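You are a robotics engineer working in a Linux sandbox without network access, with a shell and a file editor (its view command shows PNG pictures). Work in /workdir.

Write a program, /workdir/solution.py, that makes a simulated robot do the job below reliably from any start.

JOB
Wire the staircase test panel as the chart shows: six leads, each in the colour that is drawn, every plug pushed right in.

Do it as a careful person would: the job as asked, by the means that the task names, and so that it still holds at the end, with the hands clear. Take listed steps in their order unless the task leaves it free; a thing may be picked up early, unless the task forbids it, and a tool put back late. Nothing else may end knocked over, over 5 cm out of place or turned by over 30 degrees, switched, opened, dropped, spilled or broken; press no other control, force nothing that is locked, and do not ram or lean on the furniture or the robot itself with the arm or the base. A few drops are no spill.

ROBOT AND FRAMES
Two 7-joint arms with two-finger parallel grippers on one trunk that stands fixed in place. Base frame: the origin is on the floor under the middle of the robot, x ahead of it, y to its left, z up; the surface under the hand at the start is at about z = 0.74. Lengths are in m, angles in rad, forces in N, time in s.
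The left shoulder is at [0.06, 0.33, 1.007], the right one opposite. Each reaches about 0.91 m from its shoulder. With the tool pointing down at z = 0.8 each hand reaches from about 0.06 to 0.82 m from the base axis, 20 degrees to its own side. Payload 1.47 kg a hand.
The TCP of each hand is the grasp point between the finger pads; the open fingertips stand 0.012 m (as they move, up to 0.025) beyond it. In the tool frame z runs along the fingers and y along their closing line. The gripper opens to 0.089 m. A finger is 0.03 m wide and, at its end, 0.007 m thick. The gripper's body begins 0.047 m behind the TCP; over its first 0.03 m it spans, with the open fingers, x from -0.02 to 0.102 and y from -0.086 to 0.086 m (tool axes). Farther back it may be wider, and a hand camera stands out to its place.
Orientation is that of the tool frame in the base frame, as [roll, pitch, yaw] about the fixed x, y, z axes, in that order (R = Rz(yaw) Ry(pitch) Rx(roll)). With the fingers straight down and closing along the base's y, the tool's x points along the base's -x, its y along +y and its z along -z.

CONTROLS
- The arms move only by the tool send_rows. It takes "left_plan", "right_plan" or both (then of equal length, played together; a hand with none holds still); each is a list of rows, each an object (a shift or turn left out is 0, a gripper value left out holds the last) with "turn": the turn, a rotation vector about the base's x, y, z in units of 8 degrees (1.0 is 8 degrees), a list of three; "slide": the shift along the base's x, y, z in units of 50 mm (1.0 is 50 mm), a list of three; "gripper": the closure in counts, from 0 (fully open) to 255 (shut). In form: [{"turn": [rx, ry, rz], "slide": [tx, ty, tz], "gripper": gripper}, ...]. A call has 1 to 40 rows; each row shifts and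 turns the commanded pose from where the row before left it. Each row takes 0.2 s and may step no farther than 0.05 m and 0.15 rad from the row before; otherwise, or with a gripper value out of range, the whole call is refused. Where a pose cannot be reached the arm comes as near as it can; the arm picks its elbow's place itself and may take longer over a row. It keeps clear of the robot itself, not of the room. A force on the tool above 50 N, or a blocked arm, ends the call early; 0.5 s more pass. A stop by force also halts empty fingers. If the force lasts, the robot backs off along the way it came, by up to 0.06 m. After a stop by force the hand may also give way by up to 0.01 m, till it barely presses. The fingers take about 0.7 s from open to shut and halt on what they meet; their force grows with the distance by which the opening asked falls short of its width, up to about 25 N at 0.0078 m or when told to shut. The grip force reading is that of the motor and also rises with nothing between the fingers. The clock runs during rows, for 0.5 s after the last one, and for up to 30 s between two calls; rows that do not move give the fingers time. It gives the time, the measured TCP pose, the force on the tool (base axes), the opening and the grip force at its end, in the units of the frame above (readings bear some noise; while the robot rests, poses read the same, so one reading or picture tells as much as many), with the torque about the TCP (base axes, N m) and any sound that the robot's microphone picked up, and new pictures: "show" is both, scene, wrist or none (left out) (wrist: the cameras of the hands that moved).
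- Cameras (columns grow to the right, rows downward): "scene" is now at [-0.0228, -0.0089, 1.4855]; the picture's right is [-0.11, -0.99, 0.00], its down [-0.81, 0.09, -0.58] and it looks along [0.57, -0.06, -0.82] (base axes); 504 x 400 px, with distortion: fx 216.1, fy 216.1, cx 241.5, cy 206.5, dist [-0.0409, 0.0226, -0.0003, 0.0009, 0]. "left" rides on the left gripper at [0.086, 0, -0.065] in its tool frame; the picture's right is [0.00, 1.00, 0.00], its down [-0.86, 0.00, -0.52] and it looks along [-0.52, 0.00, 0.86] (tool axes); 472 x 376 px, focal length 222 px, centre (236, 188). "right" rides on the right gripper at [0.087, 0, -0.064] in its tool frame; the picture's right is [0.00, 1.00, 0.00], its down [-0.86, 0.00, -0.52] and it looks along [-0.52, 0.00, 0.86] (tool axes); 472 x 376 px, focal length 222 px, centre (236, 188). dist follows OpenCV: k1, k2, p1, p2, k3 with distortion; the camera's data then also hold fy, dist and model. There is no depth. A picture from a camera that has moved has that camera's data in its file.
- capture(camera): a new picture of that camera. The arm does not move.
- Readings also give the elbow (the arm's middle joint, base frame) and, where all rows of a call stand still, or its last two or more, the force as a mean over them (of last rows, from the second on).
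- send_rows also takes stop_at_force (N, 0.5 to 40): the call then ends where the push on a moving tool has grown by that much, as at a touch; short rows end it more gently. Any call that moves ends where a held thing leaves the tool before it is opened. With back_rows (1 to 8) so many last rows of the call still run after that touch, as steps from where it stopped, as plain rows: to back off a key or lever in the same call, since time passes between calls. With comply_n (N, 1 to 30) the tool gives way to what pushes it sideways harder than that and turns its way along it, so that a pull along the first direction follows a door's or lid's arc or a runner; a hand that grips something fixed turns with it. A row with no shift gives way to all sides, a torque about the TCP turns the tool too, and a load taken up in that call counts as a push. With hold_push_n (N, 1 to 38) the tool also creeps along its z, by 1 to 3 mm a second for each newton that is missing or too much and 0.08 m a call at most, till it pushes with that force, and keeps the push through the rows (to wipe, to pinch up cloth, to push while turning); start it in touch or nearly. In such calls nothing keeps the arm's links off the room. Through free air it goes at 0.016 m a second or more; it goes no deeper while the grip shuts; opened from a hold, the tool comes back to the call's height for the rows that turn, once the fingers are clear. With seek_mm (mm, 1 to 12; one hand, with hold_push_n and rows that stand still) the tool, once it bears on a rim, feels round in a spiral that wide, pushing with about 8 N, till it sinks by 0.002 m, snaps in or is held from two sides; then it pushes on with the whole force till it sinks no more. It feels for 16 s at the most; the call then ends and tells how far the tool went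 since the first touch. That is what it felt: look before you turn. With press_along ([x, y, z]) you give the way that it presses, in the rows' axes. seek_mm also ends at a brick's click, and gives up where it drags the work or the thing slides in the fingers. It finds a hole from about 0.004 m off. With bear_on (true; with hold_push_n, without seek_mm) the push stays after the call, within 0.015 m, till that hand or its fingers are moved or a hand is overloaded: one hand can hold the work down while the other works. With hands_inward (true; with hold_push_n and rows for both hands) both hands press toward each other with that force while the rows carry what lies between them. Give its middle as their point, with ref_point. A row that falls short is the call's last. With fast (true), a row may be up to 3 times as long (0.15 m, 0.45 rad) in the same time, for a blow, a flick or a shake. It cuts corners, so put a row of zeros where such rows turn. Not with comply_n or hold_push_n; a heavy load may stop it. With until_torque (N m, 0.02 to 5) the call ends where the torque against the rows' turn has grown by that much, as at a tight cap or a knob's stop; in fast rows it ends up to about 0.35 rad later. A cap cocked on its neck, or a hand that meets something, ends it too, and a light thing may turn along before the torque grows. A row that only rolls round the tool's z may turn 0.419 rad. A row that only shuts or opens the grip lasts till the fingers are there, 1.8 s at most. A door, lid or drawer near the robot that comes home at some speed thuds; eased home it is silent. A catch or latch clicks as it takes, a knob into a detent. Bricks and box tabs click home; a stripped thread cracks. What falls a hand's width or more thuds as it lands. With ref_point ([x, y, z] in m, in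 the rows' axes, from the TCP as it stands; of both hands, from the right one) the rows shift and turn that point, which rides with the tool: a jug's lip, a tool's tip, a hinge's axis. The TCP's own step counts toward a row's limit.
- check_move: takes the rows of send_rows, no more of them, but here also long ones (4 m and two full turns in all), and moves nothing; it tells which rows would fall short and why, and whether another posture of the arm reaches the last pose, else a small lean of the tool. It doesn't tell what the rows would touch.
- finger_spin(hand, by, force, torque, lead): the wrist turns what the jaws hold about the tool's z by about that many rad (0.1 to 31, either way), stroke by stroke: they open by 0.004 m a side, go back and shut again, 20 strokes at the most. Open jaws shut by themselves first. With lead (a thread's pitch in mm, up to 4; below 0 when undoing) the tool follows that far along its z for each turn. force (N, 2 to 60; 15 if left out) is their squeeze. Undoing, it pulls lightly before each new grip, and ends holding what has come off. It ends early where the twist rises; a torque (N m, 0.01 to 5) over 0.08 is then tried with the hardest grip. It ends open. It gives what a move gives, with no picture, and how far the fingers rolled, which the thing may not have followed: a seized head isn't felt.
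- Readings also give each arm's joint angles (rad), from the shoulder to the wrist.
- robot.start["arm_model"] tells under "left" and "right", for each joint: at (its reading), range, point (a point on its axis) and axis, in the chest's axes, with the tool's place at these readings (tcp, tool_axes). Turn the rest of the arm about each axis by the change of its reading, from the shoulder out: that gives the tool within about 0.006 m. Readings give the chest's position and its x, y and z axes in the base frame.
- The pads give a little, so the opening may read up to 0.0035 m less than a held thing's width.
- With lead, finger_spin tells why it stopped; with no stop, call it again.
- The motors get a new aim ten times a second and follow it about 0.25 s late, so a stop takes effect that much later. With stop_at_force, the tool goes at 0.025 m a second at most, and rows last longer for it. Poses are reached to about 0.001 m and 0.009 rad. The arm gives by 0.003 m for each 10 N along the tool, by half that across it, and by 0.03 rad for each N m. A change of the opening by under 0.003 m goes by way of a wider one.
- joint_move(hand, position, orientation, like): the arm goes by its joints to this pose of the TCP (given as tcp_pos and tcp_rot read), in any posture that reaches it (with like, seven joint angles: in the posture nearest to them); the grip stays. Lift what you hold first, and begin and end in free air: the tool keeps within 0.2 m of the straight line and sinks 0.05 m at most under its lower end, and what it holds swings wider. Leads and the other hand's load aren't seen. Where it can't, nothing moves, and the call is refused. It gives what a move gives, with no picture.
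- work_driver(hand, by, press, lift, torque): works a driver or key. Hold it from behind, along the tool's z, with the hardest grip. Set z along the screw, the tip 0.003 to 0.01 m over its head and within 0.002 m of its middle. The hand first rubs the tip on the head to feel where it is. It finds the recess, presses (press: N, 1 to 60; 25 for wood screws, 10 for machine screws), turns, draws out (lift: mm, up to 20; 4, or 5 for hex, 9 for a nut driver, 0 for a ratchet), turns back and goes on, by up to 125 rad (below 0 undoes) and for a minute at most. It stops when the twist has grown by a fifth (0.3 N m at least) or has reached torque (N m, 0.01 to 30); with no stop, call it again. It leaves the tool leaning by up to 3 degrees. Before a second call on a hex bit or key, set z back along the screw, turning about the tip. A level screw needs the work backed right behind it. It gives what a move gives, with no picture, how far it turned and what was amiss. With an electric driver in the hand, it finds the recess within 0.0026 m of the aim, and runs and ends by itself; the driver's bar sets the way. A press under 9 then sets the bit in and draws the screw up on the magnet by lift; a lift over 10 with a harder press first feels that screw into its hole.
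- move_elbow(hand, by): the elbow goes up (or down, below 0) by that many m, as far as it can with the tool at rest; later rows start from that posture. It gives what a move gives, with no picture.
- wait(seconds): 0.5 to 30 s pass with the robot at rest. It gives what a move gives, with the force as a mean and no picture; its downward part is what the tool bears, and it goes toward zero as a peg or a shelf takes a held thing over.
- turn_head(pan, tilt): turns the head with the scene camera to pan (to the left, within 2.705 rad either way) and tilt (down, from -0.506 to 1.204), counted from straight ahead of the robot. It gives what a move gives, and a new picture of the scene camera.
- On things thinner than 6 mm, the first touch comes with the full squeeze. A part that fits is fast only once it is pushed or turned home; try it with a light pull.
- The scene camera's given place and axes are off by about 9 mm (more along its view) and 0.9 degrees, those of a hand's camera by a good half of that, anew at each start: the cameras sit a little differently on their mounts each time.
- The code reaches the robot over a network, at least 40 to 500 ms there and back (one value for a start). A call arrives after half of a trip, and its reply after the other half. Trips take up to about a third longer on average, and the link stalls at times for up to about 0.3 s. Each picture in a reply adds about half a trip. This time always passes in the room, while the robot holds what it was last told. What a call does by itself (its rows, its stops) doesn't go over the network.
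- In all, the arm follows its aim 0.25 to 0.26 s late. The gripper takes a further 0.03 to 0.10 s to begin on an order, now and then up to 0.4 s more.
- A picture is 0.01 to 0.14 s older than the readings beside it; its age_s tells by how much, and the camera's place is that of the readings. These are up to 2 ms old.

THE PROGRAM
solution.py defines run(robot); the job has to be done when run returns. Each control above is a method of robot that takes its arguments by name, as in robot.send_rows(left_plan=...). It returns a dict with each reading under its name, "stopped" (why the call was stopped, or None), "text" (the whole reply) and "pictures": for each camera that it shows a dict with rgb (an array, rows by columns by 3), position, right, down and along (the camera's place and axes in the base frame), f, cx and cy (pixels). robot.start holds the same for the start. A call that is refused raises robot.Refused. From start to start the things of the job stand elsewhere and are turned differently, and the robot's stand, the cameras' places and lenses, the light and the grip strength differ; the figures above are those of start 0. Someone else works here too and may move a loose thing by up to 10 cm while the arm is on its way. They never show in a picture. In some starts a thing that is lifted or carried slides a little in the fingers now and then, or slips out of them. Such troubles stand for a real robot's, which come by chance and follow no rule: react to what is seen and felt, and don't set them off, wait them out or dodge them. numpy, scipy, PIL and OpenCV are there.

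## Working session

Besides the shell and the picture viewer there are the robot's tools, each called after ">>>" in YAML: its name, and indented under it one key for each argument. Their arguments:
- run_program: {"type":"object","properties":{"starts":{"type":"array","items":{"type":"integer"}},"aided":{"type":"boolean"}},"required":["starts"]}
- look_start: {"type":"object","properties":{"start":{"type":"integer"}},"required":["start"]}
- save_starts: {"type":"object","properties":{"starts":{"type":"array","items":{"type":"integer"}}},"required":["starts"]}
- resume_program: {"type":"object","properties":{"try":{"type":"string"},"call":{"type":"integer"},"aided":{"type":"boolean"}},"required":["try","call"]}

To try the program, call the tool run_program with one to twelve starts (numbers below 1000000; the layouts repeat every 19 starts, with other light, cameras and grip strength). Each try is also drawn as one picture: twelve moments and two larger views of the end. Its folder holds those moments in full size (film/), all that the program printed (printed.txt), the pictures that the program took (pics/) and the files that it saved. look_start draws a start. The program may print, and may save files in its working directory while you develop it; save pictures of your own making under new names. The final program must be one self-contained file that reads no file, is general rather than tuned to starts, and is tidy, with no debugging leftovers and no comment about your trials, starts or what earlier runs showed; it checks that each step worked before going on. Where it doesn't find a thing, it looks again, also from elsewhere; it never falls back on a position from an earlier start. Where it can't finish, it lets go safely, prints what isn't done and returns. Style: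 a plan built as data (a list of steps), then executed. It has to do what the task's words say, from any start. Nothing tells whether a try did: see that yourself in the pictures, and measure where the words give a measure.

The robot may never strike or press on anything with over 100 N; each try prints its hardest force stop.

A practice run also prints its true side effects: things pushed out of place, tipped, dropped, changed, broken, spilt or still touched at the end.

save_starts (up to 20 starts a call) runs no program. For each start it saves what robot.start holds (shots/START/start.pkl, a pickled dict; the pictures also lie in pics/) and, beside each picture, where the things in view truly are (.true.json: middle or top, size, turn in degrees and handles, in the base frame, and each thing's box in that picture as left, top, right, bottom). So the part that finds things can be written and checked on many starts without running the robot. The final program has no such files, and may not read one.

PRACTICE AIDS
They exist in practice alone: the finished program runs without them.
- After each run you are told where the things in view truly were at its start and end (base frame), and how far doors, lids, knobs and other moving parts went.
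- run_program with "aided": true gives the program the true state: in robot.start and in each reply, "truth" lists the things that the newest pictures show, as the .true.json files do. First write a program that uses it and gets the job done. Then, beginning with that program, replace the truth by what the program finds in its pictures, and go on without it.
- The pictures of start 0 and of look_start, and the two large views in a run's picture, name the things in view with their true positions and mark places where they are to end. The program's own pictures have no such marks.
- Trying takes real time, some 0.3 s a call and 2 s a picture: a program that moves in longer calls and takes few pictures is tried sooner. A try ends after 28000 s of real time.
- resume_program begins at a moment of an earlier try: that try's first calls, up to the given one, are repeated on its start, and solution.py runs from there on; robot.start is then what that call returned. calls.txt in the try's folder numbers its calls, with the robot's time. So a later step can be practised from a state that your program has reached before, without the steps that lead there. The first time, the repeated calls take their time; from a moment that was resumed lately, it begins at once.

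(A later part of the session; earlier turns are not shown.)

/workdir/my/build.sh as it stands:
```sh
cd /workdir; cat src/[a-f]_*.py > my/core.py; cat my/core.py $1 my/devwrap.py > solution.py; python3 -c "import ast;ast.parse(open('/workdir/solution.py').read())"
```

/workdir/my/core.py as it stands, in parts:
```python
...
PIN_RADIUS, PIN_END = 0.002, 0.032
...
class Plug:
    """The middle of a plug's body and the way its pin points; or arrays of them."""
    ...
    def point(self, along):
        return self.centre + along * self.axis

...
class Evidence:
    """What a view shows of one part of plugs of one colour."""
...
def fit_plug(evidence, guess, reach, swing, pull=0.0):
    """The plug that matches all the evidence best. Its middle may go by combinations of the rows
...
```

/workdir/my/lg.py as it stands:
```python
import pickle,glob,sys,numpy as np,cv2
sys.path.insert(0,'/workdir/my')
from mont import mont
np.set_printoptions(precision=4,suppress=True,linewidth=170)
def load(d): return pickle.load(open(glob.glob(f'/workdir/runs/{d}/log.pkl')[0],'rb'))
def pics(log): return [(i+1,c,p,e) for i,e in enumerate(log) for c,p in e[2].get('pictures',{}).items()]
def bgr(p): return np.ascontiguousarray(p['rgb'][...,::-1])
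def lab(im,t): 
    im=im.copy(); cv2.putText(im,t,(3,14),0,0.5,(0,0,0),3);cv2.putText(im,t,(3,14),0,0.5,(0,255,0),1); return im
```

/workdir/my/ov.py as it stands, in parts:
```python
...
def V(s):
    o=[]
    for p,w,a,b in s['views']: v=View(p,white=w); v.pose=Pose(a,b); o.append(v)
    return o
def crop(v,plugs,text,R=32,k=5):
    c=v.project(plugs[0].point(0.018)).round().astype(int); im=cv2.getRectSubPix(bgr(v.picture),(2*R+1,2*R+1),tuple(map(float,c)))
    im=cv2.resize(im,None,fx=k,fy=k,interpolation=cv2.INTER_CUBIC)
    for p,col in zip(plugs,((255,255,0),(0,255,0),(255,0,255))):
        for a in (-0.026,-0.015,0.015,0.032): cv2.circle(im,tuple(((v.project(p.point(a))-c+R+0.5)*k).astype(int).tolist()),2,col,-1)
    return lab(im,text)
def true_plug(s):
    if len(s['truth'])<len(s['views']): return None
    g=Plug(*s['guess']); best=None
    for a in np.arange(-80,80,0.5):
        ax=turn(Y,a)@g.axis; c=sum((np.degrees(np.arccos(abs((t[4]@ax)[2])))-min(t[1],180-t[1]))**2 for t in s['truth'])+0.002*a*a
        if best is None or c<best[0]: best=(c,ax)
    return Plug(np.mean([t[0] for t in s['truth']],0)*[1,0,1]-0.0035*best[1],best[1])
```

```bash
cd /workdir && sed -n 1,420p src/f_job.py
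```

```text
# ---------------------------------------------------------------- the job

# How a plug is held, in the tool frame: across the fingertips (cable toward the camera or away
# from it) as it comes off the mat, or along the fingers as it goes into a socket.
ACROSS = {way: Plug(np.array([way * PICK_POINT, 0.0, FINGERTIP - 0.005]), -way * X) for way in (1, -1)}
ALONG = Plug(FINGERTIP * Z, turn(Y, 8) @ Z)

# Where a plug can be. A loose plug that the giver cannot pick up is astray; a seated plug that
# does not look right in is proud.
SEATED, PROUD, TAKER, GIVER, LOOSE, ASTRAY = "seated", "proud", "taker", "giver", "loose", "astray"

# For each state of a lead's two plugs, the next action and the state that it leads to.
NEXT = {
    (LOOSE, LOOSE): ("pick", (GIVER, LOOSE)),
    (GIVER, LOOSE): ("hand_over", (TAKER, LOOSE)),
    (TAKER, LOOSE): ("pick", (TAKER, GIVER)),
    (TAKER, GIVER): ("insert", (SEATED, GIVER)),
    (SEATED, GIVER): ("hand_over", (SEATED, TAKER)),
    (SEATED, TAKER): ("insert", (SEATED, SEATED)),
    (SEATED, LOOSE): ("pick", (SEATED, GIVER)),
    (TAKER, ASTRAY): ("insert", (SEATED, ASTRAY)),
    (SEATED, ASTRAY): ("unplug", (GIVER, ASTRAY)),
    (GIVER, ASTRAY): ("put_back", (LOOSE, LOOSE)),
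    (ASTRAY, ASTRAY): ("gather", (GIVER, ASTRAY)),
    (SEATED, PROUD): ("unplug", (SEATED, TAKER)),
}
SURVEY = ("find_panel", "read_chart", "calibrate", "find_leads")
LEAD_COUNT = 6
MISHAPS_PER_LEAD, MISHAPS_OTHERWISE = 10, 5


@dataclass(eq=False)
class Lead:
    colour: str
    sockets: list
    giver: str
    home: np.ndarray
    loose: list
    seated: list = field(default_factory=list)
    held: dict = field(default_factory=dict)
    doubtful: dict = field(default_factory=dict)
    astray: bool = False
    mishaps: int = 0
    failing: list = field(default_factory=list)

    @property
    def taker(self):
        return OTHER[self.giver]

    @property
    def state(self):
        if len(self.seated) == 2:
            return SEATED, PROUD if self.doubtful else SEATED
        plugs = [SEATED] * len(self.seated) + [TAKER] * (self.taker in self.held) + [GIVER] * (self.giver in self.held)
        return tuple(plugs + [ASTRAY if self.astray else LOOSE] * (2 - len(plugs)))

    def lose(self, hand, place):
        """Note that a hand's plug now lies loose near a place."""
        self.loose = self.loose[:self.state.count(LOOSE)] + [place]
        self.held.pop(hand, None)
        self.astray = self.giver in self.held

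    def unseat(self, name, place):
        """Note that the plug of a socket is out of it, near a place."""
        self.loose = self.loose[:self.state.count(LOOSE)] + [place]
        self.seated.remove(name)
        self.doubtful.pop(name, None)

    def __str__(self):
        return f"the {self.colour} lead from {self.sockets[0]} to {self.sockets[1]}"


@dataclass
class Step:
    action: str
    lead: Lead = None


class Job:
    def __init__(self, robot):
        self.robot = robot
        self.arms = Arms(robot)
        self.panel = None
        self.wiring = []
        self.leads = []
        self.done = set()
        self.mishaps = 0

    # ------------------------------------------------------------ places and moves

    @property
    def face(self):
        return self.panel.place[2]

    def socket(self, name):
        return self.panel.outer([*SOCKETS[name], 0.0])

    def seated(self, name):
        """A plug as it stands when it is right in this socket."""
        return Plug(self.socket(name) + 0.016 * Z, -Z)

    def aside(self, hand):
        """Where a hand is clear of everything."""
        return self.over_leads(hand).shifted(0.12 * Z)

    def in_front(self, hand, out):
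        return viewpoint(self.panel.outer([-0.03, SIDE[hand] * out, 0.0]), 0.27, -SIDE[hand] * 175, 15)

    def beside(self, hand, place, height=0.10):
        """Where a hand waits while the other one works at a place."""
        return rolled(hand, FINGERTIP * Z, on_level(place, self.face + height) + [0.02, SIDE[hand] * 0.135, 0], 28)

    def go(self, *legs, **options):
        """A move that nothing should stop."""
        stopped = self.arms.move(*legs, **options)
        if stopped:
            raise Mishap(stopped)
        for hand, goal in legs[-1].items():
            if not self.arms.is_at(hand, goal, 0.008, 0.06):
                print('SHORT', self.arms.readings['text'][:300])
                raise Mishap(f"the {hand} hand fell short of its goal")

    def travel(self, goals, **options):
        """Go to the goals by a way that clears the panel and what stands on it."""
        def raised(pose):
            return pose.shifted(max(0.0, self.face + 0.13 - pose.outer(FINGERTIP * Z)[2]) * Z)

        self.go({hand: raised(self.arms.aim[hand]) for hand in goals},
                {hand: raised(goal) for hand, goal in goals.items()}, goals, rest=1, **options)
        for hand in goals:
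            self.arms.ease(hand)

    def withdraw(self, hand):
        """Take an empty hand up and away from the cables, feeling whether one has caught on it."""
        start = self.arms.pose(hand)
        back = -unit(on_level(start.axes[:, 0], 0))
        low = start.shifted(0.025 * back + 0.035 * Z)
        high = rolled(hand, FINGERTIP * Z, on_level(start.place + 0.045 * back, self.face + 0.16), 0)
        for swing in (0, 70, -70):
            if swing:
                shaken = Pose(low.place + 0.03 * Z, tool_axes(SIDE[hand] * swing))
                self.go({hand: shaken}, {hand: shaken.shifted(-0.03 * shaken.axes[:, 0])}, pace=0.02)
            if not self.arms.move(*[{hand: low}] * (not swing), {hand: high}, stop_at_force=4):
                return
        raise Mishap(f"a cable has caught on the {hand} hand")

    # ------------------------------------------------------------ looking round

    def find_panel(self):
        """Find roughly where the panel stands."""
        planes = [Pose(np.array([0.5, 0.0, ROUGH_FACE_LEVEL]), turn(Z, yaw)) for yaw in range(-45, 46, 3)]
        for shift in ([] if self.mishaps else [None]) + [0.04 * X, 0.06 * Y, -0.10 * Y]:
            if shift is None:
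                views = [View(picture) for picture in self.robot.start["pictures"].values()]
            else:
                self.go({hand: Pose(self.robot.start[f"{hand}_tcp_pos"] + shift, tool_axes(-SIDE[hand] * 90))
                         for hand in HANDS}, openings=dict.fromkeys(HANDS, FULL_OPENING), rest=1)
                views = [self.arms.look(hand) for hand in HANDS]
            match, self.panel = max((match_layout(view, planes, (0.25, 0.4), 0.003) for view in views),
                                    key=lambda found: found[0])
            print('panel',match)
            if match > 0.33:
                return
        raise Mishap("the panel was not found")

    def read_chart(self):
        aside = Pose(on_level(self.panel.outer([-0.05, 0.33, 0]), self.face + 0.23), tool_axes(-140))
        for eye in ([-0.06, 0, 0.27], [-0.03, -0.05, 0.25], [-0.03, 0.05, 0.25], [-0.09, 0, 0.29]):
            self.go({"left": aside, "right": Pose.putting(CAMERA, self.panel.outer(eye), tool_axes(175, 40))}, rest=1)
            self.wiring = read_chart(self.arms.look("right"), self.panel)
            print(self.wiring)
            if len(self.wiring) == LEAD_COUNT:
                return
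        raise Mishap("the chart could not be read")

    def over_leads(self, hand, back=-0.045, out=0.29):
        return overhead(hand, self.panel.outer([back, SIDE[hand] * out, -PANEL_HEIGHT]))

    def calibrate(self):
        arms, pictures, sightings = self.arms, [], []
        planes = [Pose(self.panel.place, turn(Z, yaw) @ self.panel.axes) for yaw in range(-4, 5)]
        for hand in ("right", "left"):
            for distance, facing, lean in ((0.23, -130, -10), (0.22, -55, -28), (0.20, 75, 20)):
                self.go({hand: viewpoint(self.panel.place, distance, SIDE[hand] * facing, lean)}, rest=1)
                view = arms.look(hand)
                arms.ease(hand)
                pictures.append((hand, view.picture))
                pixels = socket_pixels(view, match_layout(view, planes, (0.04, 0.04), 0.0015)[1])
                if len(pixels) > 3:
                    sightings.append((hand, view.picture, pixels))
            if sum(sighting[0] == hand for sighting in sightings) < 2:
                raise Mishap(f"the {hand} camera did not see the sockets")
            arms.white[hand] = face_colour(View(pictures[-2][1]), self.panel)
            self.travel({hand: self.over_leads(hand)}, openings={hand: PICK_OPENING})
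        panel, mounts, _ = calibrate(sightings, self.panel)
        pictures += [(hand, self.robot.start["pictures"][hand]) for hand in HANDS]
        sightings = [(hand, picture, socket_pixels(View(picture, mounts[hand]), panel)) for hand, picture in pictures]
        self.panel, arms.mount, misfit = calibrate([sighting for sighting in sightings if sighting[2]], panel)
        print('cal',self.panel.place.round(4),misfit)
        if misfit > 0.3:
            raise Mishap("the views of the panel do not agree")

    def find_leads(self):
        """Find the leads on either side of the panel and give each its pair of sockets."""
        wanted = {colour: [wire[1:] for wire in self.wiring if wire[0] == colour] for colour in COLOURS}
        found = {colour: {} for colour in COLOURS}
        for where in ((-0.045, 0.29), (0.0, 0.34), (-0.09, 0.25), (0.07, 0.28)):
            self.go({hand: self.over_leads(hand, *where) for hand in HANDS}, rest=1)
            for hand in HANDS:
                view = self.arms.look(hand)
                for colour in COLOURS:
                    plugs = [plug for plug in lying_plugs(Evidence(view, colour), self.panel)
                             if plug.centre[2] < self.face][:2]
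                    print(hand,colour,[(p.centre.round(3).tolist(),round(p.match,2)) for p in plugs])
                    if len(plugs) > len(found[colour].get(hand, [])):
                        found[colour][hand] = plugs
            if all(sum(len(plugs) == 2 for plugs in found[colour].values()) >= len(wanted[colour]) for colour in COLOURS):
                break

        def stretch(pairing):
            return sum(np.sum((self.socket(name) - SHOULDER * [1, -SIDE[giver], 1]) ** 2) ** 4
                       for giver, names in pairing for name in names)

        for colour, sides in found.items():
            givers = sorted(sides, key=lambda hand: -sum(plug.match for plug in sides[hand]))[:len(wanted[colour])]
            for giver, names in min((list(zip(givers, order)) for order in itertools.permutations(wanted[colour])), key=stretch):
                places = [plug.centre for plug in sides[giver]]
                names = sorted(names, key=lambda name: (-SOCKETS[name][0], SIDE[giver] * SOCKETS[name][1]))
                self.leads.append(Lead(colour, names, giver, np.mean(places, 0), places))
        # The slack of each lead falls to the back, so the panel is wired from the back to the front.
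        self.leads.sort(key=lambda lead: (-SOCKETS[lead.sockets[1]][0], SOCKETS[lead.sockets[0]][0]))
        print([(str(l),l.giver) for l in self.leads])

    def follow_panel(self, view):
        """See whether the panel still stands in its place, and follow it if not."""
        grey = view.rgb.mean(-1)

        def sighted(panel):
            pairs = [(spot, socket_centre(view, grey, panel.outer(spot))) for spot in LAYOUT]
            return np.array([pair for pair in pairs if pair[1] is not None]).reshape(-1, 2, 3).swapaxes(0, 1)

        spots, seen = sighted(self.panel)
        if len(spots) < 2:
            planes = [Pose(self.panel.place, turn(Z, yaw) @ self.panel.axes) for yaw in range(-30, 31)]
            spots, seen = sighted(match_layout(view, planes, (0.11, 0.11), 0.002)[1])
        print('follow', len(spots), len(spots) and (np.median(seen - self.panel.outer(spots), 0)*1e3).round(1))
        if len(spots) >= 3 and np.median(np.linalg.norm(seen - self.panel.outer(spots), axis=1)) > 0.002:
            before, after = ((points - points.mean(0)) @ [1, 1j, 0] for points in (spots, seen))
            self.panel = Pose.putting(spots.mean(0), seen.mean(0), turn(Z, np.angle(np.vdot(before, after), deg=True)))
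            raise Mishap("the panel has moved")

    def inspect(self):
        """Look at the wired panel from the front, to see that every plug stands in its socket."""
        self.travel({hand: self.aside(hand) for hand in HANDS}, openings=dict.fromkeys(HANDS, FULL_OPENING))
        self.go({hand: self.in_front(hand, 0.29) for hand in HANDS}, {hand: self.in_front(hand, 0.12) for hand in HANDS}, rest=1)
        views = [self.arms.look(hand) for hand in HANDS]
        self.follow_panel(views[0])
        wired = [lead for lead in self.leads if lead.state == (SEATED, SEATED)]
        for lead in wired:
            evidence = [Evidence(view, lead.colour, "body") for view in views]
            for name in lead.sockets:
                plug = standing_plug(evidence, self.seated(name))
                print('inspect', name, plug and (round((plug.centre[2]-self.seated(name).centre[2])*1e3,1), round(plug.match,2)))
                if plug is None and any(socket_centre(view, view.rgb.mean(-1), self.socket(name)) is not None for view in views):
                    lead.unseat(name, self.socket(name))
                elif plug is None or plug.centre[2] > self.seated(name).centre[2] + 0.0035:
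                    lead.doubtful[name] = plug or self.seated(name)
        if any(lead.state != (SEATED, SEATED) for lead in wired):
            raise Mishap("not every plug is seen to be right in")

    def stand_clear(self):
        self.go({hand: self.arms.aim[hand].shifted(0.06 * (Z + SIDE[hand] * Y)) for hand in HANDS})

    # ------------------------------------------------------------ picking up and laying down

    def room(self, plug):
        """How much room the fingers have round a lying plug; below 0 they cannot get at it."""
        plug = plug.within(self.panel)
        spot = plug.point(PICK_POINT)[:2]
        if plug.centre[2] < 0:
            return (np.abs(spot) - PANEL_HALF).max() - 0.029
        things = np.array([(*fitting, 0.018) for fitting in FITTINGS]
                          + [(*SOCKETS[name], 0.010) for lead in self.leads for name in lead.seated])
        offsets = np.abs((things[:, :2] - spot) @ turn(Z, bearing(plug.axis))[:2, :2]) - [FINGER_HALF, 0.022]
        return (np.linalg.norm(np.maximum(offsets, 0), axis=1) - things[:, 2]).min()

    def own_plugs(self, lead, view):
        """The loose plugs of a lead that a view shows."""
        plugs = lying_plugs(Evidence(view, lead.colour), self.panel)
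        print('locate',[(p.centre.round(3).tolist(),round(bearing(-p.axis)),round(p.match,2)) for p in plugs])
        for other in self.leads:
            for name in other.seated if other.colour == lead.colour else []:
                pixel = view.project(self.seated(name).centre)
                plugs = [plug for plug in plugs if plug.distance(view.on_level(pixel, plug.centre[2])) > 0.008]
            if other is not lead and other.colour == lead.colour and LOOSE in other.state:
                plugs = [plug for plug in plugs if plug.distance(other.home) > 0.08]
        return plugs[:lead.state.count(LOOSE)]

    def look_down(self, lead, place):
        """Look with the giver from above a place. Gives the view and the place that it is over."""
        local = np.clip(self.panel.inner(place), [-0.12, -0.40, 0], [0.14, 0.40, 0])
        place = self.panel.outer(local - PANEL_HEIGHT * Z * (abs(local[1]) > PANEL_HALF[1] + 0.02))
        self.travel({lead.giver: overhead(lead.giver, place),
                     lead.taker: self.beside(lead.taker, place, 0.19 if lead.failing else 0.10)},
                    openings={lead.giver: PICK_OPENING})
        return self.arms.look(lead.giver), place

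    def locate(self, lead):
        """Find the loose plugs of a lead. Gives them and the view from right above them."""
        expected = np.mean(lead.loose, 0)
        spots = [expected + shift for shift in (0 * X, -0.07 * X, 0.10 * X, 0.12 * Y, -0.12 * Y)]
        for _ in range(8):
            view, spot = self.look_down(lead, spots.pop(0))
            plugs = self.own_plugs(lead, view)
            if plugs:
                lead.loose = [plug.centre for plug in plugs]
                middle = np.mean([plug.centre for plug in plugs if plug.distance(plugs[0].centre) < 0.12], 0)
                if np.linalg.norm((middle - spot)[:2]) < 0.04:
                    return plugs, view
                spots.insert(0, middle)
            if not spots:
                break
        return [], view

    def cables(self, lead, view, place):
        """The map of the cables that may lie near a place. Only moved leads can lie on the panel,
        whose print looks like black cable."""
        on_mat = resting_level(self.panel, place) < self.face
        return cable_map(view, {other.colour for other in self.leads if on_mat or other.seated or other is lead})

    def can_reach(self, hand, plug):
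        return self.room(plug) > 0 and in_reach(hand, picking(plug)[1], 0.015)

    def pinch(self, hand, plug):
        """Come down on a lying plug and shut the fingers. Gives the grip."""
        arms = self.arms
        grip, grasp = picking(plug)
        spot = self.panel.inner(grasp.place)[:2]
        by_wall = plug.centre[2] < self.face and self.room(plug) < 0.011
        if by_wall:
            outward = self.panel.axes[:, :2] @ (np.sign(spot) * (np.abs(spot) > PANEL_HALF))
            grasp = grasp.shifted(0.0025 * (outward @ grasp.axes[:, 1]) * grasp.axes[:, 1])
        near = grasp.shifted(0.025 * Z)
        self.go({hand: grasp.shifted(0.08 * Z)}, {hand: near})
        arms.settle(hand, near, 0.002)
        arms.move({hand: grasp}, pace=0.005, stop_at_force=5)
        if arms.pose(hand).place[2] > grasp.place[2] + (0.004 if by_wall else 0.0025):
            raise Mishap("the fingers met something on their way down")
        arms.grip(hand, 0)
        return grip

    def pick(self, lead):
        """The giver takes a lying plug by the front of its body."""
        hand = lead.giver
        plugs, view = self.locate(lead)
        free = [plug for plug in plugs
                if self.can_reach(hand, plug) and lies_clear(view, self.cables(lead, view, plug.centre), plug).all()]
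        if not free:
            lead.astray = not plugs or "pick" in lead.failing
            raise Mishap("no plug was found where the fingers can get at it")
        plug = min(free, key=lambda plug: SIDE[hand] * plug.centre[1])
        grip = self.pinch(hand, plug)
        if not self.holds_plug(hand):
            raise Mishap("the fingers did not close on the plug")
        lead.held[hand] = grip
        lead.loose = [other.centre for other in plugs if other is not plug] or [plug.centre]

    def gather(self, lead):
        """The giver takes a lead by its cable, as it cannot get at the plugs."""
        hand, end = lead.giver, lead.loose[lead.mishaps % len(lead.loose)]
        lead.astray = False
        view, spot = self.look_down(lead, end + 0.03 * X)
        stretches = [stretch for stretch in free_stretches(view, lead.colour, self.cables(lead, view, spot), self.panel)
                     if self.can_reach(hand, stretch)]
        if not stretches:
            raise Mishap("no free stretch of the cable was found")
        grip = self.pinch(hand, min(stretches, key=lambda stretch: abs(np.linalg.norm(stretch.point(PICK_POINT) - end) - 0.06)))
        if not 0.001 < self.arms.opening(hand) < PLUG_OPENINGS[1]:
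            raise Mishap("the fingers did not close on the cable")
        lead.held[hand], lead.astray = grip, True

    def holds_plug(self, hand):
        return PLUG_OPENINGS[0] < self.arms.opening(hand) < PLUG_OPENINGS[1]

    def lane(self, lead, back, out=0.0):
        """A place on the strip of the mat where a lead lay."""
        across = np.clip(abs(self.panel.inner(lead.home)[1]), 0.245, 0.34) + out
        return self.panel.outer([back, SIDE[lead.giver] * across, -PANEL_HEIGHT])

    def free_place(self, lead, hand):
        """Where a hand can lay a plug so that it is easy to pick up again."""
        if hand == lead.giver and not lead.seated and len(lead.held) == 1:
            return self.lane(lead, 0.05, 0.025)
        places = [self.panel.outer([back, across, 0.0])
                  for back in np.linspace(-0.06, 0.04, 11) for across in np.linspace(-0.11, 0.11, 23)]
        return max(places, key=lambda place: self.room(Plug(place + BODY_RADIUS * Z, -X)) - 0.2 * place[0])

    def set_down(self, lead, hand):
        """Lay a held plug down and let go of it."""
        grip, place, other = lead.held[hand], self.free_place(lead, hand), OTHER[hand]
        pose = rolled(hand, grip.centre, place, 0)
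        pose = pose.shifted((place[2] + 0.003 - pose.outer([grip.point(PIN_END), FINGERTIP * Z])[:, 2].min()) * Z)
        self.travel({hand: pose.shifted(0.05 * Z), other: self.beside(other, place, 0.15)})
        self.arms.move({hand: pose}, stop_at_force=4)
        self.arms.grip(hand, PASS_OPENING)
        lead.lose(hand, place)
        self.withdraw(hand)

    def put_back(self, lead):
        """The giver lifts the whole lead clear and lays it out on the mat again."""
        hand, centre = lead.giver, lead.held[lead.giver].centre
        self.travel({lead.taker: self.aside(lead.taker)})
        hanging = rolled(hand, centre, self.lane(lead, -0.09, -0.01) + 0.56 * Z, 0, -30)
        self.go({hand: self.arms.aim[hand].shifted(0.08 * Z)}, {hand: hanging}, stop_at_force=7)
        self.go({hand: hanging.shifted(-0.14 * Z)}, {hand: rolled(hand, centre, self.lane(lead, 0.07) + 0.2 * Z, 0)}, pace=0.015)
        lead.loose = [self.lane(lead, -0.06, -0.01)]
        lead.astray = False
        self.set_down(lead, hand)
```

```bash
cd /workdir && sed -n 420,621p src/f_job.py
```

```text
        self.set_down(lead, hand)

    # ------------------------------------------------------------ passing and plugging in

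    def show(self, lead, hand, at):
        """Hold a plug up to the other hand's camera. Gives that camera's view."""
        other = OTHER[hand]
        self.travel({hand: rolled(hand, lead.held[hand].centre, at, 20),
                     other: rolled(other, CAMERA, at + [0.035, SIDE[other] * 0.13, 0.10], 30, -5)})
        return self.arms.look(other)

    def measure(self, lead, hand, views):
        """How the plug sits in the hand, from views in that hand's frame."""
        guess = lead.held[hand]
        part = "front" if abs(slant(guess)) < 45 else "rear"
        grip = fit_plug([Evidence(view, lead.colour, part) for view in views], guess,
                        [0.006 * X, 0.006 * Z], 0.3 * np.cross(Y, guess.axis), pull=0.04)
        print('measure',hand,((grip.centre-guess.centre)*1e3).round(1),round(slant(grip)-slant(guess),1),round(grip.match,2))
        if grip.match > 0.3:
            lead.held[hand] = grip
        return lead.held[hand]

    def hand_over(self, lead):
        """The taker takes the giver's plug by the rear of its body, with the cable below its fingers."""
        giver, taker, arms = lead.giver, lead.taker, self.arms
        if lead.seated:
            middle = np.mean([self.socket(name) for name in lead.sockets], 0)
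            at = middle + [-0.02, SIDE[giver] * 0.04, 0.21]
        else:
            at = on_level(lead.loose[0], self.face + 0.135) + [0.03, SIDE[giver] * 0.03, 0]
        for _ in range(20):
            if not in_reach(taker, passing(giver, ALONG, at)):
                at = at + [-0.003, SIDE[taker] * 0.01, 0]
        grip = self.measure(lead, giver, [self.show(lead, giver, at).within(arms.pose(giver))])
        wanted = taking_grip(grip)
        if wanted is None:
            self.set_down(lead, giver)
            raise Mishap("too little of the plug stands out of the fingers")
        print('wanted', ((wanted.centre-ALONG.centre)*1e3).round(1), round(slant(wanted)))
        offer, take = passing(giver, grip, at), passing(giver, wanted, at)
        ready = take.shifted(0.035 * Z - 0.05 * take.axes[:, 2])
        self.go({giver: offer, taker: ready}, openings={taker: PASS_OPENING})
        take = passing(giver, wanted, arms.pose(giver).outer(grip.centre))
        self.go({taker: take}, pace=0.02)
        arms.settle(taker, take, 0.002)
        arms.grip(taker, 0)
        if not self.holds_plug(taker):
            arms.grip(taker, PASS_OPENING)
            self.go({taker: ready})
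            raise Mishap("the plug was not taken over")
        taken = lead.held.pop(giver).out_of(arms.pose(giver)).within(arms.pose(taker))
        lead.held[taker] = Plug(taken.centre * [1, 0, 1], unit(taken.axis * [1, 0, 1]))
        arms.grip(giver, 0.028)
        self.go({giver: offer.shifted(-0.06 * offer.axes[:, 2] + 0.02 * SIDE[giver] * Y)})

    def carry(self, lead, to):
        """Both hands carry the lead over the panel, high enough for its cable to hang clear."""
        def holding_over(place):
            place = on_level(place, self.face + 0.22)
            return {lead.taker: rolled(lead.taker, FINGERTIP * Z, place, 20),
                    lead.giver: rolled(lead.giver, FINGERTIP * Z, place + SIDE[lead.giver] * 0.18 * Y, 10)}

        start = self.arms.aim[lead.giver]
        if np.linalg.norm((self.arms.aim[lead.taker].place - to)[:2]) > 0.05 or start.place[2] < self.face + 0.08:
            self.go({lead.giver: start.shifted(0.09 * Z)}, holding_over(start.place - SIDE[lead.giver] * 0.18 * Y),
                    holding_over(to), pace=0.04)

    def insert(self, lead):
        """The taker pushes its plug into the lead's next socket until it snaps home."""
        hand, arms = lead.taker, self.arms
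        name = next(name for name in lead.sockets if name not in lead.seated)
        socket = self.socket(name)

        def over(height):
            grip = lead.held[hand]
            return Pose.putting(grip.point(PIN_END), socket + height * Z, upright(hand, socket, slant(grip)))

        if lead.giver in lead.held:
            self.carry(lead, socket)
        side_view = self.show(lead, hand, socket + 0.12 * Z)
        self.follow_panel(side_view)
        side_view = side_view.within(arms.pose(hand))
        self.go({hand: over(0.03), lead.giver: self.beside(lead.giver, socket + SIDE[lead.giver] * 0.02 * Y, 0.15)}, pace=0.03, rest=1)
        view = arms.look(hand)
        self.measure(lead, hand, [side_view, view.within(arms.pose(hand))])
        self.follow_panel(view)
        self.go({hand: over(0.006)}, pace=0.012)
        arms.settle(hand, over(0.006), 0.0012)
        snaps = arms.sounds.count("snap")
        for options in ({"hold_push_n": 22, "seek_mm": 5}, {"hold_push_n": 28, "comply_n": 3}):
            if arms.sounds.count("snap") == snaps:
                arms.send({hand: [{}] * 12}, press_along=[0, 0, -1], **options)
                print('push',((arms.pose(hand).place-over(0).place)*1e3).round(1),arms.readings[hand+'_force'],arms.readings.get('heard'),str(arms.readings['stopped'])[:90])
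        arms.aim[hand] = arms.pose(hand)
        if arms.sounds.count("snap") == snaps:
            arms.move({hand: arms.aim[hand].shifted(0.03 * Z)}, pace=0.004)
            raise Mishap(f"the plug did not go home in {name}")
        del lead.held[hand]
        lead.seated.append(name)
        arms.grip(hand, PICK_OPENING)
        self.withdraw(hand)

    def unplug(self, lead):
        """Draw a plug out again: by the taker to seat it anew, or by the giver to put the lead back."""
        hand, name = (lead.taker, min(lead.doubtful)) if PROUD in lead.state else (lead.giver, lead.seated[0])
        arms, plug = self.arms, lead.doubtful.get(name, self.seated(name))
        axes = turn(Z, SIDE[hand] * 25 * (lead.failing.count("unplug") % 2)) @ upright(hand, plug.centre, slant(ALONG))
        grasp = Pose.putting(ALONG.centre, plug.centre, axes)
        self.travel({hand: grasp.shifted(0.08 * Z - 0.02 * axes[:, 0]), lead.taker: self.beside(lead.taker, plug.centre, 0.15)},
                    openings={hand: PASS_OPENING})
        self.go({hand: grasp.shifted(0.02 * Z - 0.02 * axes[:, 0])}, {hand: grasp}, stop_at_force=6)
        arms.grip(hand, 0)
        if arms.opening(hand) < PLUG_OPENINGS[1]:
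            lead.unseat(name, plug.centre)
        if not self.holds_plug(hand):
            raise Mishap("the fingers did not close on the seated plug")
        lead.held[hand] = ALONG
        self.go({hand: grasp.shifted(0.03 * Z)}, pace=0.004)

    # ------------------------------------------------------------ the plan

    def plan(self):
        """The steps that are still to be done."""
        if self.mishaps >= MISHAPS_OTHERWISE:
            return []
        steps = [Step(action) for action in SURVEY if action not in self.done]
        if steps:
            return steps
        for lead in self.leads:
            state = lead.state
            while state in NEXT and lead.mishaps < MISHAPS_PER_LEAD:
                action, state = NEXT[state]
                steps.append(Step(action, lead))
        return steps + [Step(action) for action in ("inspect", "stand_clear") if action not in self.done]

    def execute(self, steps):
        """Do the steps in turn, up to the first that does not work out."""
        for step in steps:
            print('STEP', step.action, step.lead, round(self.arms.readings['time_s']))
            _checkpoint(self)
            try:
                if step.lead:
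                    getattr(self, step.action)(step.lead)
                    step.lead.failing.clear()
                else:
                    getattr(self, step.action)()
                    self.done.add(step.action)
            except (Mishap, self.robot.Refused) as mishap:
                print('MISHAP', step.action, mishap)
                self.recover(step)
                return

    def recover(self, step):
        """After a mishap, find out which hands still hold a plug and free the others. If a step keeps
        failing, the lead is taken up in another way."""
        arms, lead = self.arms, step.lead
        if not lead:
            self.mishaps += 1
            if step.action in SURVEY:
                self.done.clear()
            return
        lead.mishaps += 1
        lead.failing.append(step.action)
        arms.send({hand: [{}] * 4 for hand in HANDS})
        for hand in HANDS:
            if hand in lead.held and not self.holds_plug(hand):
                lead.lose(hand, arms.pose(hand).place)
            if hand not in lead.held:
                arms.grip(hand, PASS_OPENING)
                arms.move({hand: arms.aim[hand].shifted(-0.04 * arms.aim[hand].axes[:, 2])},
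                          openings={hand: PASS_OPENING}, stop_at_force=6)
                if arms.opening(hand) < PICK_OPENING:
                    self.mishaps, lead.mishaps = MISHAPS_OTHERWISE, MISHAPS_PER_LEAD
        stuck = lead.failing.count(step.action) % 3 == 0
        if stuck and step.action == "pick" and lead.mishaps < MISHAPS_PER_LEAD:
            lead.astray = True
        elif stuck or lead.mishaps >= MISHAPS_PER_LEAD:
            self.let_go(lead)

    def let_go(self, lead):
        for hand in list(lead.held):
            try:
                self.set_down(lead, hand)
            except (Mishap, self.robot.Refused):
                self.arms.grip(hand, PASS_OPENING)
                lead.lose(hand, self.arms.pose(hand).place)

    def undone(self):
        """What is not done, in words."""
        if not self.done.issuperset(SURVEY):
            return ["no lead is plugged in: the panel or its chart could not be made out"]
        wired = [set(lead.seated) for lead in self.leads if not lead.doubtful]
        return ([f"the {colour} lead from {a} to {b}" for colour, a, b in self.wiring if {a, b} not in wired]
                + ["the last look at the plugs"] * ("inspect" not in self.done))


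def run(robot):
    job = Job(robot)
    while steps := job.plan():
        job.execute(steps)
    for item in job.undone():
        print("Not done:", item)
```

```bash
cd /workdir && cat src/b_panel.py | sed -n 1,75p; cat my/t15.py; echo ------; cat my/mk.py; echo -----; cat my/ov.py; echo ----; cat my/devwrap.py; cat my/ed.py; cat my/sm.sh; ls; nproc
```

```text
# ---------------------------------------------------------------- pictures

class View:
    """A picture and its camera; `mount` corrects the camera's given place and axes."""

    def __init__(self, picture, mount=np.zeros(6), white=np.ones(3)):
        self.picture = picture
        self.white = white
        given = Pose(np.array(picture["position"]),
                     np.array([picture[name] for name in ("right", "down", "along")]).T)
        self.pose = Pose(given.outer(mount[:3]), given.axes @ Rotation.from_rotvec(mount[3:]).as_matrix())
        self.focal = np.array([picture["f"], picture.get("fy", picture["f"])])
        self.centre = np.array([picture["cx"], picture["cy"]]) - 0.5

    @property
    def rgb(self):
        return (self.picture["rgb"] / self.white).astype(np.float32)

    def within(self, pose):
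        """The same view in the frame of a pose."""
        view = copy.copy(self)
        view.pose = Pose(pose.inner(self.pose.place), pose.axes.T @ self.pose.axes)
        return view

    def project(self, points):
        local = self.pose.inner(points)
        flat = local[..., :2] / np.maximum(local[..., 2:], 1e-4)
        if "dist" in self.picture:
            k1, k2, _, _, k3 = self.picture["dist"]
            r2 = np.minimum((flat ** 2).sum(-1, keepdims=True), 2.5)
            flat = flat * (1 + k1 * r2 + k2 * r2 ** 2 + k3 * r2 ** 3)
        return flat * self.focal + self.centre

    def on_level(self, pixels, level):
        """Where the rays of these pixels of a hand camera meet a level plane."""
        flat = (np.asarray(pixels) - self.centre) / self.focal
        rays = np.concatenate([flat, np.ones_like(flat[..., :1])], -1) @ self.pose.axes.T
        return self.pose.place + rays * (level - self.pose.place[2]) / np.minimum(rays[..., 2:], -1e-3)

    def sample(self, image, points, outside=np.nan):
        """The values of an image at a two-dimensional array of points."""
        pixels = np.clip(self.project(points), -10, 5000).astype(np.float32)
        return cv2.remap(image, pixels, None, cv2.INTER_LINEAR, borderValue=(outside,) * 4)


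def disc(radius):
    span = np.arange(-int(radius), int(radius) + 1)
    return (np.hypot(*np.meshgrid(span, span)) <= radius).astype(np.uint8)


def match_layout(view, planes, reach, cell):
    """Find the pattern of the sockets as spots on one of the planes, within `reach` of its origin.
    Gives how well it matches and the pattern's pose."""
    span = np.ceil(np.asarray(reach) / cell).astype(int)
    margin = np.ceil(PANEL_HALF / cell).astype(int)
    xs, ys = (np.arange(-n, n + 1) * cell for n in span + margin)
    grid = xs[:, None, None] * X + ys[None, :, None] * Y
    palest = view.rgb.min(-1)
    best = (-1.0, None)
    for plane in planes:
        flat = view.sample(palest, plane.outer(grid), 0.0)
        paper = cv2.morphologyEx(flat, cv2.MORPH_CLOSE, np.ones((int(0.03 / cell) | 1,) * 2, np.uint8))
        ink = (paper - flat) / (paper + 30)
        spots = cv2.GaussianBlur(ink, (0, 0), 0.004 / cell) - cv2.GaussianBlur(ink, (0, 0), 0.012 / cell)
        spots = np.sqrt(np.maximum(spots, 0))
        corners = np.rint(LAYOUT[:, :2] / cell).astype(int) + margin
        total = sum(spots[i:i + 2 * span[0] + 1, j:j + 2 * span[1] + 1] for i, j in corners) / len(corners)
        if total.max() > best[0]:
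            offset = (np.array(np.unravel_index(total.argmax(), total.shape)) - span) * cell
            best = (float(total.max()), Pose(plane.outer([*offset, 0.0]), plane.axes))
    return best


def socket_centre(view, grey, guess):
from ov import *
for act in ('insert','hand_over'):
  R=[]
  for s in S:
    if s['act']!=act: continue
    t=true_plug(s)
    if t is None: continue
    g=Plug(*s['guess']); vs=V(s)
    f=fit_plug([Evidence(v,s['colour'],'front' if act=='insert' else 'rear') for v in vs],g,[0.006*X,0.006*Z],0.3*np.cross(Y,g.axis),pull=0.04)
    k=PIN_END if act=='insert' else -0.007
    if act=='hand_over' and abs(slant(f)-slant(t))>abs(slant(f)-(180-slant(t))): t=Plug(t.centre,t.axis*[1,1,-1])
    R.append([*((g.point(k)-t.point(k))*1e3)[::2],slant(g)-slant(t),*((f.point(k)-t.point(k))*1e3)[::2],slant(f)-slant(t),f.match,s['call']])
  R=np.array(R); print(act,len(R)); print(np.percentile(R[:,:7],[0,10,50,90,100],axis=0).round(1))
  print(R[np.argsort(-np.abs(R[:,3]))[:8]].round(1))
------
# collect in-hand samples
from ds import *
out=[]
for run in sys.argv[1:]:
    st,log=load(run); panel,mount,white=context(run); cps=pickle.load(open(f'/workdir/runs/{run}/cps.pkl','rb')); ks=sorted(cps)
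    for a,b in zip(ks,ks[1:]+[len(log)]):
        caps=[i for i in range(a,b) if log[i][0]=='capture']
        if not caps or log[caps[0]][3][0] not in('insert','hand_over'): continue
        act=log[caps[0]][3][0]; L=[l for l in pickle.loads(cps[a])[5] if l['held']][0]
        hand=L['giver'] if act=='hand_over' else OTHER[L['giver']]; V=[]; T=[]
        for i in caps:
            r=log[i-1][2]; pose=Pose(np.array(r[hand+'_tcp_pos']),Rotation.from_euler('xyz',r[hand+'_tcp_rot']).as_matrix())
            (c,p),=log[i][2]['pictures'].items(); v=View(p,mount[c],white[c]).within(pose); V.append((p,white[c],v.pose.place,v.pose.axes))
            for t in log[i][2].get('truth',[]):
                if t['name']==L['colour']+' plug' and np.linalg.norm(pose.inner(t['centre'])-L['held'][hand][0])<0.03:
                    T.append((pose.inner(t['centre']),t['tilt'],t['yaw'],t['foot_top_z'],pose.axes))
        out.append(dict(run=run,call=caps[-1]+1,act=act,colour=L['colour'],hand=hand,guess=L['held'][hand],views=V,truth=T))
pickle.dump(out,open('/workdir/my/inhand.pkl','wb')); print(len(out),sum(bool(o['truth']) for o in out))
-----
from ds import *
S=pickle.load(open('/workdir/my/inhand.pkl','rb'))
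def V(s):
    o=[]
    for p,w,a,b in s['views']: v=View(p,white=w); v.pose=Pose(a,b); o.append(v)
    return o
def crop(v,plugs,text,R=32,k=5):
    c=v.project(plugs[0].point(0.018)).round().astype(int); im=cv2.getRectSubPix(bgr(v.picture),(2*R+1,2*R+1),tuple(map(float,c)))
    im=cv2.resize(im,None,fx=k,fy=k,interpolation=cv2.INTER_CUBIC)
    for p,col in zip(plugs,((255,255,0),(0,255,0),(255,0,255))):
        for a in (-0.026,-0.015,0.015,0.032): cv2.circle(im,tuple(((v.project(p.point(a))-c+R+0.5)*k).astype(int).tolist()),2,col,-1)
    return lab(im,text)
def true_plug(s):
    if len(s['truth'])<len(s['views']): return None
    g=Plug(*s['guess']); best=None
    for a in np.arange(-80,80,0.5):
        ax=turn(Y,a)@g.axis; c=sum((np.degrees(np.arccos(abs((t[4]@ax)[2])))-min(t[1],180-t[1]))**2 for t in s['truth'])+0.002*a*a
        if best is None or c<best[0]: best=(c,ax)
    return Plug(np.mean([t[0] for t in s['truth']],0)*[1,0,1]-0.0035*best[1],best[1])
----


# ---- dev harness
import pickle as _pk, time as _tm, traceback as _tb
_FAULTS=globals().get('_FAULTS',[])   # (colour, state, action, sub-call, hand)
_now=[None]
class _Rec:
    def __init__(s,r): s._r=r; s.log=[]; s.start=r.start; s.Refused=r.Refused
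    def __getattr__(s,n):
        f=getattr(s._r,n)
        def g(**k):
            st=[x.name for x in _tb.extract_stack()[:-1]]
            st=[x for x in (st[st.index('run')+1:] if 'run' in st else st) if x not in('run','execute','go','travel')]
            if _FAULTS and n=='send_rows' and _now[0]:
                col,state,path,hand=_FAULTS[0]
                if any(l.colour==col and l.state==state for l in _now[0].leads) and '/'.join(st).startswith(path):
                    _FAULTS.pop(0); print('INJECT',col,state,path,hand)
                    k={a:(b[:max(1,int(len(b)*0.7))] if a.endswith('_plan') else b) for a,b in k.items()}
                    s.log.append((n,k,f(**k),st))
                    for plan in ([{'gripper':160},{},{},{}],[{'gripper':255}]):
                        k={hand+'_plan':plan}; rep=f(**k); s.log.append((n,k,rep,st))
                    return dict(rep,stopped='injected slip')
            rep=f(**k); s.log.append((n,k,rep,st)); return rep
        return g
_run=run
_print=print
_cps={}
class _Stop(Exception): pass
def _checkpoint(j):
    _now[0]=j
    if not j.leads: return
    L=[dict(vars(l),doubtful={},held={h:(p.centre,p.axis) for h,p in l.held.items()}) for l in j.leads]
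    _cps[len(j.robot.log)]=_pk.dumps((j.panel.place,j.panel.axes,j.arms.mount,j.arms.white,j.wiring,L))
    if '_HOOK' in globals(): _HOOK(j)
if '_CP' in globals():
    _init=Job.__init__
    def _resumed(j,robot):
        _init(j,robot); p,a,j.arms.mount,j.arms.white,j.wiring,L=_pk.loads(_CP); j.panel=Pose(p,a); j.done=set(SURVEY)
        j.leads=[Lead(**dict({k:v for k,v in l.items() if k in Lead.__dataclass_fields__},held={h:Plug(*v) for h,v in l['held'].items()})) for l in L]
    Job.__init__=_resumed
def run(robot):
    global print
    r=_Rec(robot); t=_tm.time()
    lines=[]
    def print(*a):
        s=f'[{len(r.log)}] '+' '.join(map(str,a)); lines.append(s)
        if 'MISHAP' in s or 'not done' in s.lower(): _print(s[:160])
    try: _run(r)
    except _Stop: pass
    finally:
        open('out.txt','w').write('\n'.join(lines)+'\n')
        _pk.dump((robot.start,r.log),open('log.pkl','wb')); _pk.dump(_cps,open('cps.pkl','wb')); _print('real',round(_tm.time()-t),'cpu',round(_tm.process_time()),'began',_tm.strftime('%H:%M:%S',_tm.gmtime(t)))
def sub(f,a,b,cnt=1):
    f='/workdir/src/'+f; s=open(f).read(); assert a in s,(f,a); open(f,'w').write(s.replace(a,b,cnt))
def cut(f,a,b,new):
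    f='/workdir/src/'+f; s=open(f).read(); i=s.index(a); j=s.index(b,i) if b else len(s); open(f,'w').write(s[:i]+new+s[j:])
# compact summary of a run's out.txt
grep -v 'follow\|wanted\| \(left\|right\) \(red\|yellow\|blue\|black\)' /workdir/runs/$1/out.txt | sed 's/stopped in row.*//; s/ the / /; s/lead from .* to [A-Z0-9 ]* \([0-9]*\)$/\1/; s/  */ /g; s/, 0.758//g' | cut -c1-110 | awk '/STEP/{printf "\n%s", $0; next}{ $1=""; printf " |%s", $0}' | sed 's/STEP //'
my
pics
runs
shots
solution.py
src
start0
2
```

```bash
cd /workdir && export OMP_NUM_THREADS=1 OPENBLAS_NUM_THREADS=1 && sh my/build.sh; cd my && cat ds.py && time timeout 500 python t15.py; ls ../runs
```

```text
import sys; sys.path.insert(0,'/workdir/my')
from lg import *
from core import *
def context(run):
    cps=pickle.load(open(f'/workdir/runs/{run}/cps.pkl','rb')); c=pickle.loads(cps[min(cps)])
    return Pose(c[0],c[1]),c[2],c[3]
def views(run,keys):
    st,log=load(run); panel,mount,white=context(run)
    for i,c,p,e in pics(log):
        if any(k in e[3] for k in keys): yield i,c,View(p,mount[c],white[c]),panel,e,log
def truth(e,colour): return [np.array(t['centre']) for t in e[2].get('truth',[]) if t.get('name')==colour+' plug']
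insert 58
[[ -2.   -2.7  -6.5  -5.8  -1.8 -11.    0.2]
 [ -0.3   0.5  -0.6  -0.7  -1.5  -0.3   0.4]
 [  0.5   1.2   1.    0.3  -0.7   1.8   0.5]
 [  2.5   2.2   4.    3.5  -0.2   9.6   0.6]
 [ 36.5  16.5  80.   43.3  16.1  87.8   0.6]]
[[ 35.5  16.2  76.5  43.3  13.6  86.9   0.2 210. ]
 [ 36.   16.5  77.   41.7  16.1  85.4   0.2 221. ]
 [ 36.5  15.9  76.5  31.9   8.4  87.8   0.3 203. ]
 [ 28.8   5.8  80.   25.2   7.3  71.7   0.4 214. ]
 [ -2.    0.6  -6.5  -5.8  -1.1 -11.    0.5 277. ]
 [ -0.1   1.2   0.    5.   -1.6  13.8   0.5 192. ]
 [  0.5   1.4   0.    4.1  -1.8  11.5   0.5 198. ]
 [ -0.6   1.4  -0.5   3.2  -1.6   8.7   0.5 249. ]]
hand_over 61
[[ -2.7  -3.2 -15.5  -2.7  -5.6  -3.4   0.4]
 [ -1.5  -2.2  -1.5  -2.1  -4.8  -1.5   0.5]
 [ -0.2  -0.9   0.   -1.2   0.   -0.    0.8]
 [  1.4   0.5  14.5  -0.5   0.5  28.9   0.9]
 [  2.2   5.4  17.    0.3   1.2  34.3   0.9]]
[[ -1.1  -0.1   0.   -2.7   0.5  -0.2   0.4  79. ]
 [ -2.3  -0.3  15.   -2.5  -5.6  30.5   0.8 331. ]
 [ -0.1  -1.5   0.   -2.4   0.2  -0.1   0.9  72. ]
 [  1.9  -0.9  -1.   -2.4   0.5  -3.4   0.5 206. ]
 [ -0.2   0.6   0.   -2.3   0.2   0.2   0.8 188. ]
 [  1.4  -1.6   3.5  -2.2   0.3   0.3   0.5   8. ]
 [ -1.1  -0.9   0.   -2.1   0.5   0.    0.8  94. ]
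 [  0.    0.2  -1.   -2.   -0.5  -1.2   0.8 240. ]]
002_start1
003_start0
004_start0
005_start0
005_start1
005_start10
005_start11
005_start14
006_start0
007_start0
008_start0
009_start2
010_start3
011_start7
012_start7
013_start7
014_start7
015_start7
016_start24
016_start4
016_start6
real	0m11.067s
user	0m10.396s
sys	0m0.517s
```

```bash
cd /workdir/my && export OMP_NUM_THREADS=1 OPENBLAS_NUM_THREADS=1 && cat > t16.py <<'E'
from ov import *
R=[]
for s in S:
    if s['act']!='insert': continue
    t=true_plug(s)
    g=Plug(*s['guess']); vs=V(s)
    f=fit_plug([Evidence(v,s['colour'],'front') for v in vs],g,[0.006*X,0.006*Z],0.3*np.cross(Y,g.axis),pull=0.04)
    if t is None: continue
    R.append((abs((f.point(PIN_END)-t.point(PIN_END))[0]),s,g,f,t,vs))
R.sort(key=lambda r:-r[0])
ims=[]
for e,s,g,f,t,vs in R[2:3]+R[4:9]+R[30:32]:
    ims.append(np.hstack([crop(v,[g,t,f],f"{s['run'][4:]}@{s['call']} {e*1e3:.1f}",R=36,k=4) for v in vs]))
cv2.imwrite('m.png',np.vstack([np.hstack(ims[i:i+2]) for i in range(0,8,2)]))
E
timeout 300 python t16.py
```

```text
(no output)
```

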